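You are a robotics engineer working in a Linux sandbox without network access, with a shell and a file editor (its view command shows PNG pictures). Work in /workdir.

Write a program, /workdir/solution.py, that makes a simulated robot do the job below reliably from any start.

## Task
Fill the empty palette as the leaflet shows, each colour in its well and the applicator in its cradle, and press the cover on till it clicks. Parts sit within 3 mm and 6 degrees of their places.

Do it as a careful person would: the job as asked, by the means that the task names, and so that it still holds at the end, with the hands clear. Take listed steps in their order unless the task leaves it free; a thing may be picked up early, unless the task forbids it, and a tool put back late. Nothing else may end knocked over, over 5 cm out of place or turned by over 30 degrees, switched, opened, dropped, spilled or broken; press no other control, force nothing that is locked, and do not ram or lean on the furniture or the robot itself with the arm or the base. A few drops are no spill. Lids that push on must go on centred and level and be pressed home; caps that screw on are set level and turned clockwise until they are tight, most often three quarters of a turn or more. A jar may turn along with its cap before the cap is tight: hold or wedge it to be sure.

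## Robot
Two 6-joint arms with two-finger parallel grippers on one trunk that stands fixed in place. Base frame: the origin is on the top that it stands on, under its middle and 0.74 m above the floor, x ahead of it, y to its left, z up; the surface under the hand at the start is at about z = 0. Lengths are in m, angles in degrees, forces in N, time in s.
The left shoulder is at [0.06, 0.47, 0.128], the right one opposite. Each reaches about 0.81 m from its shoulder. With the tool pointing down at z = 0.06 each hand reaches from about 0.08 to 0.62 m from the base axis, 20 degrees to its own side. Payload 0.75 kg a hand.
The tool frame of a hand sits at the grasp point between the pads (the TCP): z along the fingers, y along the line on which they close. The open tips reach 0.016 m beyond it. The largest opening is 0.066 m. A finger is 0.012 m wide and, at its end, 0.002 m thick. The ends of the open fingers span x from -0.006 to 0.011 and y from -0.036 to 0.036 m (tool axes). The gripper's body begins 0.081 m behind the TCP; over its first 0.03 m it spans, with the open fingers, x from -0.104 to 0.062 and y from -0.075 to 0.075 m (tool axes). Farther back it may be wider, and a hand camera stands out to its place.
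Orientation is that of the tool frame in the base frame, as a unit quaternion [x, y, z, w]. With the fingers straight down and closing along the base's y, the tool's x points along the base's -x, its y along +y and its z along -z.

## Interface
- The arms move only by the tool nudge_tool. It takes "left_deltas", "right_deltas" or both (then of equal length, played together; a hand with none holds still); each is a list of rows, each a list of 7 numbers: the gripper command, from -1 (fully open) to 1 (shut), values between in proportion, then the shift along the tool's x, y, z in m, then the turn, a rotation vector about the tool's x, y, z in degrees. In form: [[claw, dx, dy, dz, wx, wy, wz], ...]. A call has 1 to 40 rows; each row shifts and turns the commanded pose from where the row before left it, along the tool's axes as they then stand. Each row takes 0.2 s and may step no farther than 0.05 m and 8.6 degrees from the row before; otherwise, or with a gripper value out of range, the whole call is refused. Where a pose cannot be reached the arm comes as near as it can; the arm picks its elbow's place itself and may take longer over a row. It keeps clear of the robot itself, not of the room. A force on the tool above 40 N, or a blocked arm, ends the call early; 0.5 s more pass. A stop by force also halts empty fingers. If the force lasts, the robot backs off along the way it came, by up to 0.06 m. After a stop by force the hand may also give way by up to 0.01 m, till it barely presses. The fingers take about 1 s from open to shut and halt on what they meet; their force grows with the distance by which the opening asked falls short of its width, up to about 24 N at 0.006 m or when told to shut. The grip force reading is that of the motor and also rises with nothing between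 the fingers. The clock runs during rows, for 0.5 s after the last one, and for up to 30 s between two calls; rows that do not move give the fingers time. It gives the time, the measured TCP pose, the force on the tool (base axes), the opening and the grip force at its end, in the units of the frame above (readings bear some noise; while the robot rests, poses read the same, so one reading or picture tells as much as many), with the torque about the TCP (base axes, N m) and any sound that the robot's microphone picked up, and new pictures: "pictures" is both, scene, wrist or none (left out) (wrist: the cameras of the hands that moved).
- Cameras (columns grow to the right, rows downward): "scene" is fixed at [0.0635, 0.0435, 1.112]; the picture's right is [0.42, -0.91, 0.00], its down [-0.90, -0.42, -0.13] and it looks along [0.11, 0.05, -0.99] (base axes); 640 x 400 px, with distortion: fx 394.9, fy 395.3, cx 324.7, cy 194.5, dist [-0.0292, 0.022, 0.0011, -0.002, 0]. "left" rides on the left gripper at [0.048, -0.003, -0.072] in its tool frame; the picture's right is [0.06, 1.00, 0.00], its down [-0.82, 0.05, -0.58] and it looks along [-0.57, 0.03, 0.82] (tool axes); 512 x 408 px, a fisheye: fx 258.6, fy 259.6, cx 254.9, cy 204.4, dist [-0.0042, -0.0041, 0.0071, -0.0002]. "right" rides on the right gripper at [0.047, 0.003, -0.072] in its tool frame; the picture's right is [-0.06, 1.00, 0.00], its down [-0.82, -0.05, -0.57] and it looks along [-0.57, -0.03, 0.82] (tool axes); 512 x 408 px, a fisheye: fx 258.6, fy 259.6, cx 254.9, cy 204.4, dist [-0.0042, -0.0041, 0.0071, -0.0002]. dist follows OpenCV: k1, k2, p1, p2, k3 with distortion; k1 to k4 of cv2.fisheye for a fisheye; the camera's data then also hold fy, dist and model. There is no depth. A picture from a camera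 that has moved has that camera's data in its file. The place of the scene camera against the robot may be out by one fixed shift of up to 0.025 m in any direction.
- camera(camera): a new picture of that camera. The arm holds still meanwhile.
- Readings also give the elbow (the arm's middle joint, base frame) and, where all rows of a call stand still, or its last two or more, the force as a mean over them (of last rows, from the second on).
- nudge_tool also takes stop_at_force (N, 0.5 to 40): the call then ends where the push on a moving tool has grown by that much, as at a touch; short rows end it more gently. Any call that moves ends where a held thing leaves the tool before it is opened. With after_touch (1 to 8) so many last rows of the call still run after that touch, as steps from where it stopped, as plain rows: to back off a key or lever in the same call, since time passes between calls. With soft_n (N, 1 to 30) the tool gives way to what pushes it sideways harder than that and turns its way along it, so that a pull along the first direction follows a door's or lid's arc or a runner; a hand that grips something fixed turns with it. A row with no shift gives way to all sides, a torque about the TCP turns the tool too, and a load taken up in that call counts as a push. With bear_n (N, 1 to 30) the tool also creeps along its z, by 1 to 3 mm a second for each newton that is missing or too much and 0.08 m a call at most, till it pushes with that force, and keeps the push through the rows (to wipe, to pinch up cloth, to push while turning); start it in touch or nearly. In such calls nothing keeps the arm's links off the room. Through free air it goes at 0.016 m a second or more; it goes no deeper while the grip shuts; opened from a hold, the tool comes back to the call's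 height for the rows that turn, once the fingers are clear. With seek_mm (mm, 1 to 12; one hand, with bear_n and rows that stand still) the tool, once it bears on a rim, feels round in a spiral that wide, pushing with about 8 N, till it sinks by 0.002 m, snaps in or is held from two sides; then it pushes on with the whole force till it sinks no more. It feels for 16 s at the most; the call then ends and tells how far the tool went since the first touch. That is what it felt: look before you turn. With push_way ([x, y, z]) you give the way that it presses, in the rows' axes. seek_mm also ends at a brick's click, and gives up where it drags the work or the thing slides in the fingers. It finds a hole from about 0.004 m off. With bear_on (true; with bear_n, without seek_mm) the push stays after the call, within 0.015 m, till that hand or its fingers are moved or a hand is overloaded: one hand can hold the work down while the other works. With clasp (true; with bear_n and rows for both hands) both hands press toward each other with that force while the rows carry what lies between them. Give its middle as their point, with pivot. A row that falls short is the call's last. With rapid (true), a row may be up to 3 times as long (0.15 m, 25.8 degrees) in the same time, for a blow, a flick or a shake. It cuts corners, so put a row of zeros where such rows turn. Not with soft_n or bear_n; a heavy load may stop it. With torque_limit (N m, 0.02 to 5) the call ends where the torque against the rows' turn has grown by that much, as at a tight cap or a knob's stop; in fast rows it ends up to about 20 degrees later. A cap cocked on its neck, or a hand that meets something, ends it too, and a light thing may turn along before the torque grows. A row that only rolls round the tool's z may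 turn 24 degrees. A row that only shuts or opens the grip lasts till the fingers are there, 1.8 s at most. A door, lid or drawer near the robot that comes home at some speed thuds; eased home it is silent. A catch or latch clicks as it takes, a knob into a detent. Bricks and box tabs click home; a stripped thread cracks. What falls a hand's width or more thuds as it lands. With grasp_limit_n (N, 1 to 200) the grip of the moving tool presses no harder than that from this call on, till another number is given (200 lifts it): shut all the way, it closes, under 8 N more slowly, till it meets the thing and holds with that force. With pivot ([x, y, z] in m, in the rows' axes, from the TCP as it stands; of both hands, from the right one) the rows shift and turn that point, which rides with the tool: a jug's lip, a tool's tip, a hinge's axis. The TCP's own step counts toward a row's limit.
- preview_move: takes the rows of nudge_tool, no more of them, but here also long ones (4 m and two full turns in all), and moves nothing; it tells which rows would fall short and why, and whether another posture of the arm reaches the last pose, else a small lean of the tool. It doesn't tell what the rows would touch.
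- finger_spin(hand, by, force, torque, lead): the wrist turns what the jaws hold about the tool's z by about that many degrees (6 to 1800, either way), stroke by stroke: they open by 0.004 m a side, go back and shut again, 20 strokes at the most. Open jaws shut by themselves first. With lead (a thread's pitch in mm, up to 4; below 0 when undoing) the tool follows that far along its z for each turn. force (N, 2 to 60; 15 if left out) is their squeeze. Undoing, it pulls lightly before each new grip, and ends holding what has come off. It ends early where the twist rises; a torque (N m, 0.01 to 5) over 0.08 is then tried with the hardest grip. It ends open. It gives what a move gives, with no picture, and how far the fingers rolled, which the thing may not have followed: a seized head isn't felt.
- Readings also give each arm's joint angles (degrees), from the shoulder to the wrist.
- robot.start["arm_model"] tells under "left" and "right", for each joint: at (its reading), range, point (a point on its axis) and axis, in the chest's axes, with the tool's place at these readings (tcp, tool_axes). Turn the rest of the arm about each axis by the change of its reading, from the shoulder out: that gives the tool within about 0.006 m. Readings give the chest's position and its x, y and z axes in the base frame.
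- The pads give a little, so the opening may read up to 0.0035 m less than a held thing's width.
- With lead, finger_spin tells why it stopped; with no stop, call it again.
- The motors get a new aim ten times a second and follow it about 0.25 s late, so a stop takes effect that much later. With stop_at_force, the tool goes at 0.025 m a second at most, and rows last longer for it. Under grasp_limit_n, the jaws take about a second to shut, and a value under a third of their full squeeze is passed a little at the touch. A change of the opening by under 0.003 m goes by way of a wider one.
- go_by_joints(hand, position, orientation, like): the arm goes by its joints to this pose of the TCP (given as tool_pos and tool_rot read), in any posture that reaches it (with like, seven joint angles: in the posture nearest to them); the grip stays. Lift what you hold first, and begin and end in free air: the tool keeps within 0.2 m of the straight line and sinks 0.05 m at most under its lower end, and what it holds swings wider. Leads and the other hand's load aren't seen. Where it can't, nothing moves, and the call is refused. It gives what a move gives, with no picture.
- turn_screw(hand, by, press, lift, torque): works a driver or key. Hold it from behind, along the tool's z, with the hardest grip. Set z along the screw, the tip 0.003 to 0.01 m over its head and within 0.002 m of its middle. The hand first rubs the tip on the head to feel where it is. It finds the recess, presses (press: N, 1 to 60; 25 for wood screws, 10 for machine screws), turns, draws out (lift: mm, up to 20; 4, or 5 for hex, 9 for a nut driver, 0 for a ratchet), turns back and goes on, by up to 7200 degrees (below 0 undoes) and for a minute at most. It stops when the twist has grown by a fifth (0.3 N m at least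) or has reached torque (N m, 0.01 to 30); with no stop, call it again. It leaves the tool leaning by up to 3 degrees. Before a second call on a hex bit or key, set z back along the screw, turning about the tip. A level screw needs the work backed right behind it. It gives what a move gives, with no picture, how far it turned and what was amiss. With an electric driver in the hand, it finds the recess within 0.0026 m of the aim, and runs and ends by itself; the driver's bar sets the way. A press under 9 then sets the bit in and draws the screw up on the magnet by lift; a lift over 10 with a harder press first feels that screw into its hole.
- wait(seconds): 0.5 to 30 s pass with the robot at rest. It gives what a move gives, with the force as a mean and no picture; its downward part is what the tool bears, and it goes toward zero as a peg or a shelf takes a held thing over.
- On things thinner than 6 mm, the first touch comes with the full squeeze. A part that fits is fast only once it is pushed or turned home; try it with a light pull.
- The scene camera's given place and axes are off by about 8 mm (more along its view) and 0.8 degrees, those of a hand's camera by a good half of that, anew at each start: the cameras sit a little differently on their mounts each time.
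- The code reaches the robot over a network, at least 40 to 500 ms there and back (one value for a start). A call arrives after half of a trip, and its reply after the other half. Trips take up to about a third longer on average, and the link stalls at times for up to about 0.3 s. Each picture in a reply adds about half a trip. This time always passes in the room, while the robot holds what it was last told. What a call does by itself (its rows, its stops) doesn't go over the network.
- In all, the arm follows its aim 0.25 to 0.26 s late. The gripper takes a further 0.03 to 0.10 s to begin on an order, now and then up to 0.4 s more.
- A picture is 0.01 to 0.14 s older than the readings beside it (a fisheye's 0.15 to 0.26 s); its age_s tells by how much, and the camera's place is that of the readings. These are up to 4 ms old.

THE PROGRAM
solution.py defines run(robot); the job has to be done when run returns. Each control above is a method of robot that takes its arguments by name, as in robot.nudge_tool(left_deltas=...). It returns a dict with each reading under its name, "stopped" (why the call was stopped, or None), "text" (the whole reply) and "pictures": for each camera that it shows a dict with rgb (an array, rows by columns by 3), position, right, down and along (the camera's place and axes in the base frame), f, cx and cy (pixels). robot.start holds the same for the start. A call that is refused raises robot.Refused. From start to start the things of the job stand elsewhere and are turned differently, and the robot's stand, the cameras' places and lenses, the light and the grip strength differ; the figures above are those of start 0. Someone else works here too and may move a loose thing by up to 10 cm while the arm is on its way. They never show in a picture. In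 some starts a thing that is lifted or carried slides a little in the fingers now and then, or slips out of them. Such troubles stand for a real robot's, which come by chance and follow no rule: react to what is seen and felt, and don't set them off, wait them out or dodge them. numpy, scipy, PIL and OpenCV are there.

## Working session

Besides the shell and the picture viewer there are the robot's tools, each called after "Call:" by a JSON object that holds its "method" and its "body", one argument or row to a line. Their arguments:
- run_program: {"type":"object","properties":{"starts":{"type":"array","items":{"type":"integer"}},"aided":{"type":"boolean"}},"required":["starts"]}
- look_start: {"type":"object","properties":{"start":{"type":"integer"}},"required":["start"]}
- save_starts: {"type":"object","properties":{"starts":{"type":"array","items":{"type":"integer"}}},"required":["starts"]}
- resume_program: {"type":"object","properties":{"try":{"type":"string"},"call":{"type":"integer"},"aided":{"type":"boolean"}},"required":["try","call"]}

Start 0 reads:
t: 0.0
left_tool_pos: [0.3542, 0.4531, 0.2606]
left_tool_rot: [-0.001, 1.0, 0.001, -0.01]
left_wrist_force: [-0.7, 0.2, 0.4]
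left_ft_torque: [-0.02, -0.03, -0.03]
left_opening: 0.0661
left_grasp_force: 0.1
left_joint angles: [3.3, -11.3, 0.0, 96.2, 0.0, 96.2, 3.3]
left_elbow: [0.0607, 0.4701, 0.4401]
right_tool_pos: [0.3504, -0.0234, 0.2067]
right_tool_rot: [-0.005, 1.0, -0.01, -0.008]
right_wrist_force: [-1.2, -1.5, -1.0]
right_ft_torque: [0.02, -0.02, -0.02]
right_opening: 0.0663
right_grasp_force: 0.0
right_joint angles: [56.9, 49.5, 0.0, 15.0, 0.1, 117.0, 56.4]
right_elbow: [0.2064, -0.2456, 0.2787]
chest position: [-0.0, 0.0001, 0.128]
chest axes: [[1.0, 0.0004, 0.0], [-0.0004, 1.0, 0.0], [0.0, 0.0, 1.0]]
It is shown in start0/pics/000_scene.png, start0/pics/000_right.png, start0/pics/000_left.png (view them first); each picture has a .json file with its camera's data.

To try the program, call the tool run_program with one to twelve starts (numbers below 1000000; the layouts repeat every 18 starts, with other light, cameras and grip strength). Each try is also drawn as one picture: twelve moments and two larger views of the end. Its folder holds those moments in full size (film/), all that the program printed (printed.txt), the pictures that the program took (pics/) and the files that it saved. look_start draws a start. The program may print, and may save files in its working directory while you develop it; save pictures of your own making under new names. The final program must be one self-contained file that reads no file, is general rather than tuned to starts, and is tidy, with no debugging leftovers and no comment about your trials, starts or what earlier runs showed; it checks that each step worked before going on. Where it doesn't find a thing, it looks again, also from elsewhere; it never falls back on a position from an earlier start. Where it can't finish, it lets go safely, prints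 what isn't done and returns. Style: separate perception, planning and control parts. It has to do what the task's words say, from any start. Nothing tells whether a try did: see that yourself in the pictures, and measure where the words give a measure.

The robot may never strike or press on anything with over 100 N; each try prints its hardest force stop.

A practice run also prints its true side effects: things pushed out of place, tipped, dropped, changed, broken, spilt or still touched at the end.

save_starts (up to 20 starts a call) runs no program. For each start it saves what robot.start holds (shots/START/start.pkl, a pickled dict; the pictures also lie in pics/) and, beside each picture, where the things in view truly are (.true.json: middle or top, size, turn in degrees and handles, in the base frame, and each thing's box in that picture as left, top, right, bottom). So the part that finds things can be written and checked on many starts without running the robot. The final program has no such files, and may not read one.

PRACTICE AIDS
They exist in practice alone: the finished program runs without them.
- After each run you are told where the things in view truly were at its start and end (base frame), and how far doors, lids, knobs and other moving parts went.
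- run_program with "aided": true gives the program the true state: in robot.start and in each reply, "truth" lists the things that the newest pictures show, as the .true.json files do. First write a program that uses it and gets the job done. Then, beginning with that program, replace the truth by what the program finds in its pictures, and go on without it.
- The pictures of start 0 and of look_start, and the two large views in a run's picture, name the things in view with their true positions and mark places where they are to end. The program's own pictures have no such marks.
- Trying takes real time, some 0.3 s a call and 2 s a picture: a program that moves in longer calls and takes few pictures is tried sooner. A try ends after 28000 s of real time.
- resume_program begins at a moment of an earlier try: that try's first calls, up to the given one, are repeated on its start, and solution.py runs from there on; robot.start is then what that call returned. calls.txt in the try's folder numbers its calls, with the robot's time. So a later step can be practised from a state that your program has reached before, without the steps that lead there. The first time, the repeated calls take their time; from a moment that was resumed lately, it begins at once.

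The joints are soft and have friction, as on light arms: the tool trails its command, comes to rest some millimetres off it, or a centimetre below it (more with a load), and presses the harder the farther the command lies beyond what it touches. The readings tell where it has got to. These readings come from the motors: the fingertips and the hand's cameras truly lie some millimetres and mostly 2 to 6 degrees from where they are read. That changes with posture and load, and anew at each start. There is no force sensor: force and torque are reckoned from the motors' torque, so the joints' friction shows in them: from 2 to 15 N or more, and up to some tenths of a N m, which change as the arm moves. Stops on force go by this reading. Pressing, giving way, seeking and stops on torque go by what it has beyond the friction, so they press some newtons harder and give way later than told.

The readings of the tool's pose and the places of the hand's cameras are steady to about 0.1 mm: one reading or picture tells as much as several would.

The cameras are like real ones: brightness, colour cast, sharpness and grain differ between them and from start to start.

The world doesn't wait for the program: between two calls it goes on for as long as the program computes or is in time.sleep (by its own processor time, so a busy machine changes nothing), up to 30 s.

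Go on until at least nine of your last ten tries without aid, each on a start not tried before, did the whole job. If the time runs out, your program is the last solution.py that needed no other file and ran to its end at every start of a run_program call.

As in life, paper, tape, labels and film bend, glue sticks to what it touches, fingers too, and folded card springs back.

```bash
cd /workdir; ls -laR . | head -50; cat start0/pics/*.json; nproc; free -g; python3 -c "import cv2, numpy, scipy; print(cv2.__version__, numpy.__version__, scipy.__version__)"; python3 --version
```

```text
.:
total 16
drwxr-xr-x  4 agent agent 4096 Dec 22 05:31 .
drwxr-xr-x 22 root  root  4096 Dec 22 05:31 ..
drwxr-xr-x  2 agent agent 4096 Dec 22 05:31 pics
drwxr-xr-x  3 agent agent 4096 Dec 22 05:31 start0

./pics:
total 8
drwxr-xr-x 2 agent agent 4096 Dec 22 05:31 .
drwxr-xr-x 4 agent agent 4096 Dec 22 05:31 ..

./start0:
total 12
drwxr-xr-x 3 agent agent 4096 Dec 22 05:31 .
drwxr-xr-x 4 agent agent 4096 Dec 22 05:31 ..
drwxr-xr-x 2 agent agent 4096 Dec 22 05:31 pics

./start0/pics:
total 932
drwxr-xr-x 2 agent agent   4096 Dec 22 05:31 .
drwxr-xr-x 3 agent agent   4096 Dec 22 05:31 ..
-rw-r--r-- 1 agent agent    274 Jan  1  1970 000_left.json
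-rw-r--r-- 1 agent agent 265215 Jan  1  1970 000_left.png
-rw-r--r-- 1 agent agent    277 Jan  1  1970 000_right.json
-rw-r--r-- 1 agent agent 295035 Jan  1  1970 000_right.png
-rw-r--r-- 1 agent agent    274 Jan  1  1970 000_scene.json
-rw-r--r-- 1 agent agent 366103 Jan  1  1970 000_scene.png
{"position": [0.3078, 0.4503, 0.3325], "right": [-0.0613, 0.9981, 0.003], "down": [0.827, 0.0492, 0.5601], "along": [0.5589, 0.0369, -0.8284], "f": 258.6, "cx": 254.9, "cy": 204.4, "fy": 259.6, "dist": [-0.0042, -0.0041, 0.0071, -0.0002], "model": "fisheye", "age_s": 0.218}{"position": [0.3035, -0.0196, 0.2789], "right": [0.0488, 0.9985, -0.022], "down": [0.8256, -0.028, 0.5636], "along": [0.5622, -0.0456, -0.8257], "f": 258.6, "cx": 254.9, "cy": 204.4, "fy": 259.6, "dist": [-0.0042, -0.0041, 0.0071, -0.0002], "model": "fisheye", "age_s": 0.204}{"position": [0.0635, 0.0435, 1.112], "right": [0.4238, -0.9057, 0.0], "down": [-0.8984, -0.4204, -0.1267], "along": [0.1147, 0.0537, -0.9919], "f": 394.9, "cx": 324.7, "cy": 194.5, "fy": 395.3, "dist": [-0.0292, 0.022, 0.0011, -0.002, 0], "model": "radial", "age_s": 0.034}2
               total        used        free      shared  buff/cache   available
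Mem:               3           0           3           0           0           3
Swap:              0           0           0
4.12.0 2.3.5 1.16.1
Python 3.13.15
```

View /workdir/start0/pics/000_scene.png

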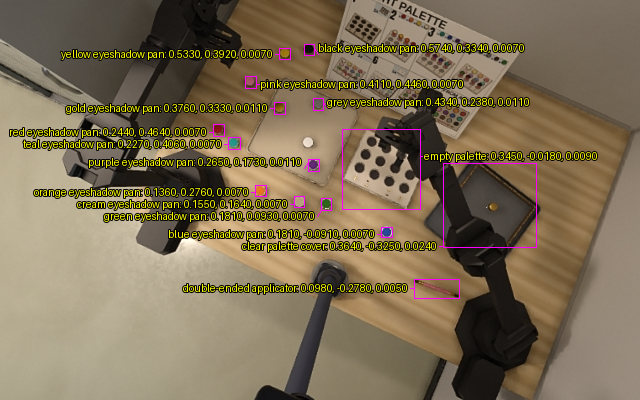

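View /workdir/start0/pics/000_right.png

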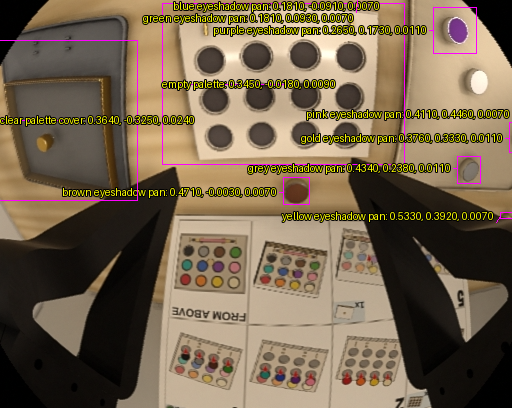

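View /workdir/start0/pics/000_left.png

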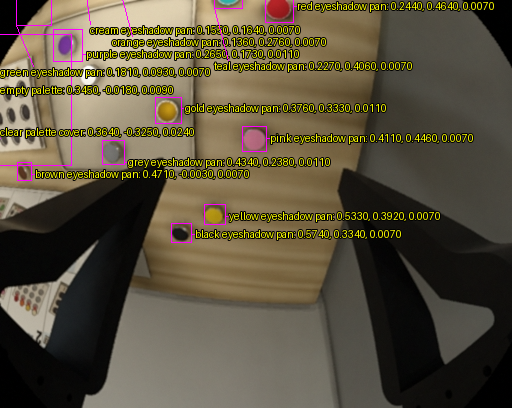

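Call:
{"method": "save_starts", "body": {
  "starts": [0,1,2,3,4,5,6,7,8,9,10,11,12,13,14,15,16,17]
}}

```text
shots/0: start.pkl, pics/000_scene.true.json, pics/000_right.true.json, pics/000_left.true.json
shots/1: start.pkl, pics/000_scene.true.json, pics/000_right.true.json, pics/000_left.true.json
shots/2: start.pkl, pics/000_scene.true.json, pics/000_right.true.json, pics/000_left.true.json
shots/3: start.pkl, pics/000_scene.true.json, pics/000_right.true.json, pics/000_left.true.json
shots/4: start.pkl, pics/000_scene.true.json, pics/000_right.true.json, pics/000_left.true.json
shots/5: start.pkl, pics/000_scene.true.json, pics/000_right.true.json, pics/000_left.true.json
shots/6: start.pkl, pics/000_scene.true.json, pics/000_right.true.json, pics/000_left.true.json
shots/7: start.pkl, pics/000_scene.true.json, pics/000_right.true.json, pics/000_left.true.json
shots/8: start.pkl, pics/000_scene.true.json, pics/000_right.true.json, pics/000_left.true.json
shots/9: start.pkl, pics/000_scene.true.json, pics/000_right.true.json, pics/000_left.true.json
shots/10: start.pkl, pics/000_scene.true.json, pics/000_right.true.json, pics/000_left.true.json
shots/11: start.pkl, pics/000_scene.true.json, pics/000_right.true.json, pics/000_left.true.json
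shots/12: start.pkl, pics/000_scene.true.json, pics/000_right.true.json, pics/000_left.true.json
shots/13: start.pkl, pics/000_scene.true.json, pics/000_right.true.json, pics/000_left.true.json
shots/14: start.pkl, pics/000_scene.true.json, pics/000_right.true.json, pics/000_left.true.json
shots/15: start.pkl, pics/000_scene.true.json, pics/000_right.true.json, pics/000_left.true.json
shots/16: start.pkl, pics/000_scene.true.json, pics/000_right.true.json, pics/000_left.true.json
shots/17: start.pkl, pics/000_scene.true.json, pics/000_right.true.json, pics/000_left.true.json
```

Call:
{"method": "look_start", "body": {
  "start": 1
}}

```text
t: 0.0
left_tool_pos: [0.266, 0.3239, 0.3394]
left_tool_rot: [0.0, 1.0, 0.005, -0.006]
left_wrist_force: [0.5, 0.5, 0.2]
left_ft_torque: [-0.02, 0.0, 0.02]
left_opening: 0.066
left_grasp_force: 0.0
left_joint angles: [35.4, -15.8, 0.0, 85.0, 0.0, 111.8, 35.3]
left_elbow: [0.0416, 0.4853, 0.4334]
right_tool_pos: [0.3945, -0.4699, 0.2017]
right_tool_rot: [-0.002, 1.0, -0.001, -0.009]
right_wrist_force: [-0.7, -0.1, 0.6]
right_ft_torque: [0.01, -0.01, 0.0]
right_opening: 0.0661
right_grasp_force: 0.1
right_joint angles: [0.1, -3.7, 0.0, 99.3, -0.1, 85.5, -0.1]
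right_elbow: [0.1024, -0.4686, 0.4304]
chest position: [0.0001, -0.0001, 0.1282]
chest axes: [[1.0, 0.0, 0.0], [0.0, 1.0, 0.0], [0.0, 0.0, 1.0]]
pictures: runs/002_start1/pics/000_scene.png, runs/002_start1/pics/000_right.png, runs/002_start1/pics/000_left.png
```

```bash
cd /workdir; ls -R shots/0 runs; cat shots/0/pics/000_scene.true.json; echo; python3 -c "
import pickle
d=pickle.load(open('shots/0/start.pkl','rb'))
for k,v in d.items():
    if k=='pictures':
        for kk,vv in v.items(): print(kk,{a:(b if a!='rgb' else b.shape) for a,b in vv.items()})
    else: print(k,':',v)
"
```

```text
runs:
002_start1

runs/002_start1:
pics

runs/002_start1/pics:
000_left.json
000_left.png
000_right.json
000_right.png
000_scene.json
000_scene.png

shots/0:
pics
start.pkl

shots/0/pics:
000_left.json
000_left.png
000_left.true.json
000_right.json
000_right.png
000_right.true.json
000_scene.json
000_scene.png
000_scene.true.json
{"time_s": 0.0, "things": [{"name": "empty palette", "centre": [0.345, -0.018, 0.009], "size": [0.2, 0.164, 0.017], "yaw": -90.0, "tilt": 0, "foot_top_z": [0.0, 0.017], "box": [342, 129, 420, 209]}, {"name": "cream eyeshadow pan", "centre": [0.155, 0.164, 0.007], "size": [0.03, 0.03, 0.013], "yaw": 169.0, "tilt": 0, "foot_top_z": [0.0, 0.013], "box": [294, 196, 304, 207]}, {"name": "yellow eyeshadow pan", "centre": [0.533, 0.392, 0.007], "size": [0.03, 0.03, 0.013], "yaw": 122.0, "tilt": 0, "foot_top_z": [0.0, 0.013], "box": [279, 48, 290, 59]}, {"name": "orange eyeshadow pan", "centre": [0.136, 0.276, 0.007], "size": [0.03, 0.03, 0.013], "yaw": -74.0, "tilt": 0, "foot_top_z": [0.0, 0.013], "box": [255, 185, 266, 196]}, {"name": "red eyeshadow pan", "centre": [0.244, 0.464, 0.007], "size": [0.03, 0.03, 0.013], "yaw": -34.0, "tilt": 0, "foot_top_z": [0.0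, 0.013], "box": [213, 124, 224, 136]}, {"name": "pink eyeshadow pan", "centre": [0.411, 0.446, 0.007], "size": [0.03, 0.03, 0.013], "yaw": -162.0, "tilt": 0, "foot_top_z": [0.0, 0.013], "box": [245, 76, 256, 88]}, {"name": "purple eyeshadow pan", "centre": [0.265, 0.173, 0.011], "size": [0.03, 0.03, 0.013], "yaw": -164.0, "tilt": 0, "foot_top_z": [0.004, 0.017], "box": [308, 159, 319, 171]}, {"name": "blue eyeshadow pan", "centre": [0.181, -0.091, 0.007], "size": [0.03, 0.03, 0.013], "yaw": -37.0, "tilt": 0, "foot_top_z": [0.0, 0.013], "box": [381, 227, 392, 237]}, {"name": "teal eyeshadow pan", "centre": [0.227, 0.406, 0.007], "size": [0.03, 0.03, 0.013], "yaw": -15.0, "tilt": 0, "foot_top_z": [0.0, 0.013], "box": [228, 137, 240, 149]}, {"name": "green eyeshadow pan", "centre": [0.181, 0.093, 0.007], "size": [0.03, 0.03, 0.013], "yaw": -47.0, "tilt": 0, "foot_top_z": [0.0, 0.013], "box": [321, 198, 331, 210]}, {"name": "brown eyeshadow pan", "centre": [0.471, -0.003, 0.007], "size": [0.03, 0.03, 0.013], "yaw": 125.0, "tilt": 0, "foot_top_z": [0.0, 0.013]}, {"name": "grey eyeshadow pan", "centre": [0.434, 0.238, 0.011], "size": [0.03, 0.03, 0.013], "yaw": -38.0, "tilt": 0, "foot_top_z": [0.004, 0.017], "box": [313, 98, 323, 110]}, {"name": "black eyeshadow pan", "centre": [0.574, 0.334, 0.007], "size": [0.03, 0.03, 0.013], "yaw": 44.0, "tilt": 0, "foot_top_z": [0.0, 0.013], "box": [304, 44, 314, 55]}, {"name": "double-ended applicator", "centre": [0.098, -0.278, 0.005], "size": [0.13, 0.009, 0.009], "yaw": 95.0, "tilt": 0, "foot_top_z": [0.0, 0.009], "box": [414, 279, 459, 298]}, {"name": "clear palette cover", "centre": [0.364, -0.325, 0.024], "size": [0.2, 0.164, 0.04], "yaw": -104.0, "tilt": 0, "foot_top_z": [0.004, 0.044], "box": [443, 163, 536, 247]}, {"name": "gold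 eyeshadow pan", "centre": [0.376, 0.333, 0.011], "size": [0.03, 0.03, 0.013], "yaw": 90.0, "tilt": 0, "foot_top_z": [0.004, 0.017], "box": [274, 102, 285, 114]}]}
stopped : None
text : t: 0.0
left_tool_pos: [0.3542, 0.4531, 0.2606]
left_tool_rot: [-0.001, 1.0, 0.001, -0.01]
left_wrist_force: [-0.7, 0.2, 0.4]
left_ft_torque: [-0.02, -0.03, -0.03]
left_opening: 0.0661
left_grasp_force: 0.1
left_joint angles: [3.3, -11.3, 0.0, 96.2, 0.0, 96.2, 3.3]
left_elbow: [0.0607, 0.4701, 0.4401]
right_tool_pos: [0.3504, -0.0234, 0.2067]
right_tool_rot: [-0.005, 1.0, -0.01, -0.008]
right_wrist_force: [-1.2, -1.5, -1.0]
right_ft_torque: [0.02, -0.02, -0.02]
right_opening: 0.0663
right_grasp_force: 0.0
right_joint angles: [56.9, 49.5, 0.0, 15.0, 0.1, 117.0, 56.4]
right_elbow: [0.2064, -0.2456, 0.2787]
chest position: [-0.0, 0.0001, 0.128]
chest axes: [[1.0, 0.0004, 0.0], [-0.0004, 1.0, 0.0], [0.0, 0.0, 1.0]]
t : 0.0
left_tool_pos : [0.3542, 0.4531, 0.2606]
left_tool_rot : [-0.001, 1.0, 0.001, -0.01]
left_wrist_force : [-0.7, 0.2, 0.4]
left_ft_torque : [-0.02, -0.03, -0.03]
left_opening : 0.0661
left_grasp_force : 0.1
left_joint angles : [3.3, -11.3, 0.0, 96.2, 0.0, 96.2, 3.3]
left_elbow : [0.0607, 0.4701, 0.4401]
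right_tool_pos : [0.3504, -0.0234, 0.2067]
right_tool_rot : [-0.005, 1.0, -0.01, -0.008]
right_wrist_force : [-1.2, -1.5, -1.0]
right_ft_torque : [0.02, -0.02, -0.02]
right_opening : 0.0663
right_grasp_force : 0.0
right_joint angles : [56.9, 49.5, 0.0, 15.0, 0.1, 117.0, 56.4]
right_elbow : [0.2064, -0.2456, 0.2787]
chest position : [-0.0, 0.0001, 0.128]
chest axes : [[1.0, 0.0004, 0.0], [-0.0004, 1.0, 0.0], [0.0, 0.0, 1.0]]
scene {'position': array([0.0635, 0.0435, 1.112 ]), 'right': array([ 0.4238, -0.9057,  0.    ]), 'down': array([-0.8984, -0.4204, -0.1267]), 'along': array([ 0.1147,  0.0537, -0.9919]), 'f': 394.9, 'cx': 324.7, 'cy': 194.5, 'fy': 395.3, 'dist': array([-0.0292,  0.022 ,  0.0011, -0.002 ,  0.    ]), 'model': 'radial', 'age_s': 0.034, 'rgb': (400, 640, 3)}
right {'position': array([ 0.3035, -0.0196,  0.2789]), 'right': array([ 0.0488,  0.9985, -0.022 ]), 'down': array([ 0.8256, -0.028 ,  0.5636]), 'along': array([ 0.5622, -0.0456, -0.8257]), 'f': 258.6, 'cx': 254.9, 'cy': 204.4, 'fy': 259.6, 'dist': array([-0.0042, -0.0041,  0.0071, -0.0002]), 'model': 'fisheye', 'age_s': 0.204, 'rgb': (408, 512, 3)}
left {'position': array([0.3078, 0.4503, 0.3325]), 'right': array([-0.0613,  0.9981,  0.003 ]), 'down': array([0.827 , 0.0492, 0.5601]), 'along': array([ 0.5589,  0.0369, -0.8284]), 'f': 258.6, 'cx': 254.9, 'cy': 204.4, 'fy': 259.6, 'dist': array([-0.0042, -0.0041,  0.0071, -0.0002]), 'model': 'fisheye', 'age_s': 0.218, 'rgb': (408, 512, 3)}
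arm_model : {'left': {'at': [3.33, -11.28, 0.0, 96.2, -0.04, 96.22, 3.32], 'range': [[-175.0, 175.0], [-104.0, 70.0], [0.0, 0.0], [2.0, 178.0], [-175.0, 175.0], [-105.0, 126.0], [-175.0, 175.0]], 'point': [[0.06, 0.47, -0.048], [0.06, 0.47, 0.0], [0.06, 0.47, 0.0], [0.0597, 0.47, 0.3059], [0.2586, 0.4585, 0.3236], [0.358, 0.4527, 0.3324], [0.356, 0.4529, 0.2277]], 'axis': [[0.0, 0.0, -1.0], [0.058, 0.9983, 0.0], [0.0, 0.0, 0.0], [0.058, 0.9983, 0.0], [-0.9944, 0.0578, -0.0885], [0.058, 0.9983, 0.0007], [0.0199, -0.0018, 0.9998]], 'slides': [False, False, False, False, False, False, False], 'tcp': [0.3541, 0.453, 0.1327], 'tool_axes': [[-0.9998, -0.0007, 0.0191], [-0.0006, 1.0, 0.0019], [-0.0191, 0.0018, -0.9998]]}, 'right': {'at': [56.91, 49.52, 0.0, 15.02, 0.13, 116.99, 56.35], 'range': [[-175.0, 175.0], [-104.0, 70.0], [0.0, 0.0], [2.0, 178.0], [-175.0, 175.0], [-105.0, 126.0], [-175.0, 175.0]], 'point': [[0.06, -0.47, -0.048], [0.06, -0.47, 0.0], [0.06, -0.47, 0.0], [0.2057, -0.2464, 0.1495], [0.3043, -0.0951, 0.2354], [0.3536, -0.0195, 0.2784], [0.3519, -0.0217, 0.1737]], 'axis': [[0.0, 0.0, 1.0], [-0.8378, 0.546, 0.0], [0.0, 0.0, 0.0], [-0.8378, 0.546, 0.0], [0.493, 0.7565, 0.4297], [-0.8384, 0.5451, 0.0021], [-0.0165, -0.0214, -0.9996]], 'slides': [False, False, False, False, False, False, False], 'tcp': [0.3504, -0.0237, 0.0787], 'tool_axes': [[-0.9998, -0.0098, 0.0159], [-0.0101, 0.9997, -0.0213], [-0.0157, -0.0214, -0.9996]]}}
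```

View /workdir/runs/002_start1/pics/000_scene.png

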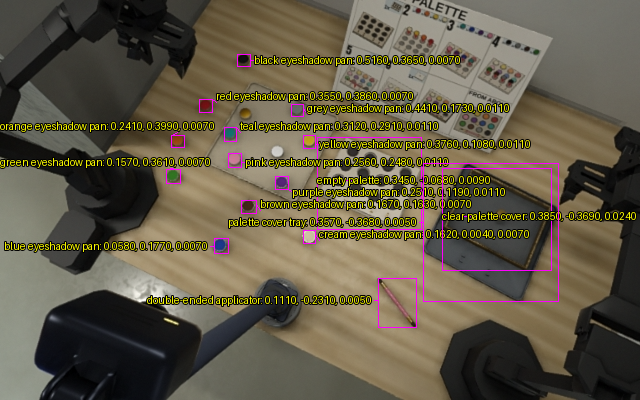

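```bash
cd /workdir; mkdir -p v; cat > mont.py <<'E'
import sys, cv2, numpy as np
def mont(files, cols, scale, out):
    ims=[cv2.imread(f) if isinstance(f,str) else f for f in files]
    ims=[cv2.resize(i,None,fx=scale,fy=scale,interpolation=cv2.INTER_CUBIC if scale>1 else cv2.INTER_AREA) for i in ims]
    h=max(i.shape[0] for i in ims); w=max(i.shape[1] for i in ims)
    rows=(len(ims)+cols-1)//cols
    M=np.zeros((rows*h,cols*w,3),np.uint8)
    for k,i in enumerate(ims):
        M[k//cols*h:k//cols*h+i.shape[0],k%cols*w:k%cols*w+i.shape[1]]=i
    cv2.imwrite(out,M)
if __name__=='__main__':
    mont(sys.argv[4:],int(sys.argv[2]),float(sys.argv[3]),sys.argv[1])
E
python3 mont.py v/a.png 3 1 shots/{0,1,2,3,4,5,6,7,8}/pics/000_scene.png
python3 mont.py v/b.png 3 1 shots/{9,10,11,12,13,14,15,16,17}/pics/000_scene.png
python3 mont.py v/c.png 1 3 shots/0/pics/000_right.png
```

```text
(no output)
```

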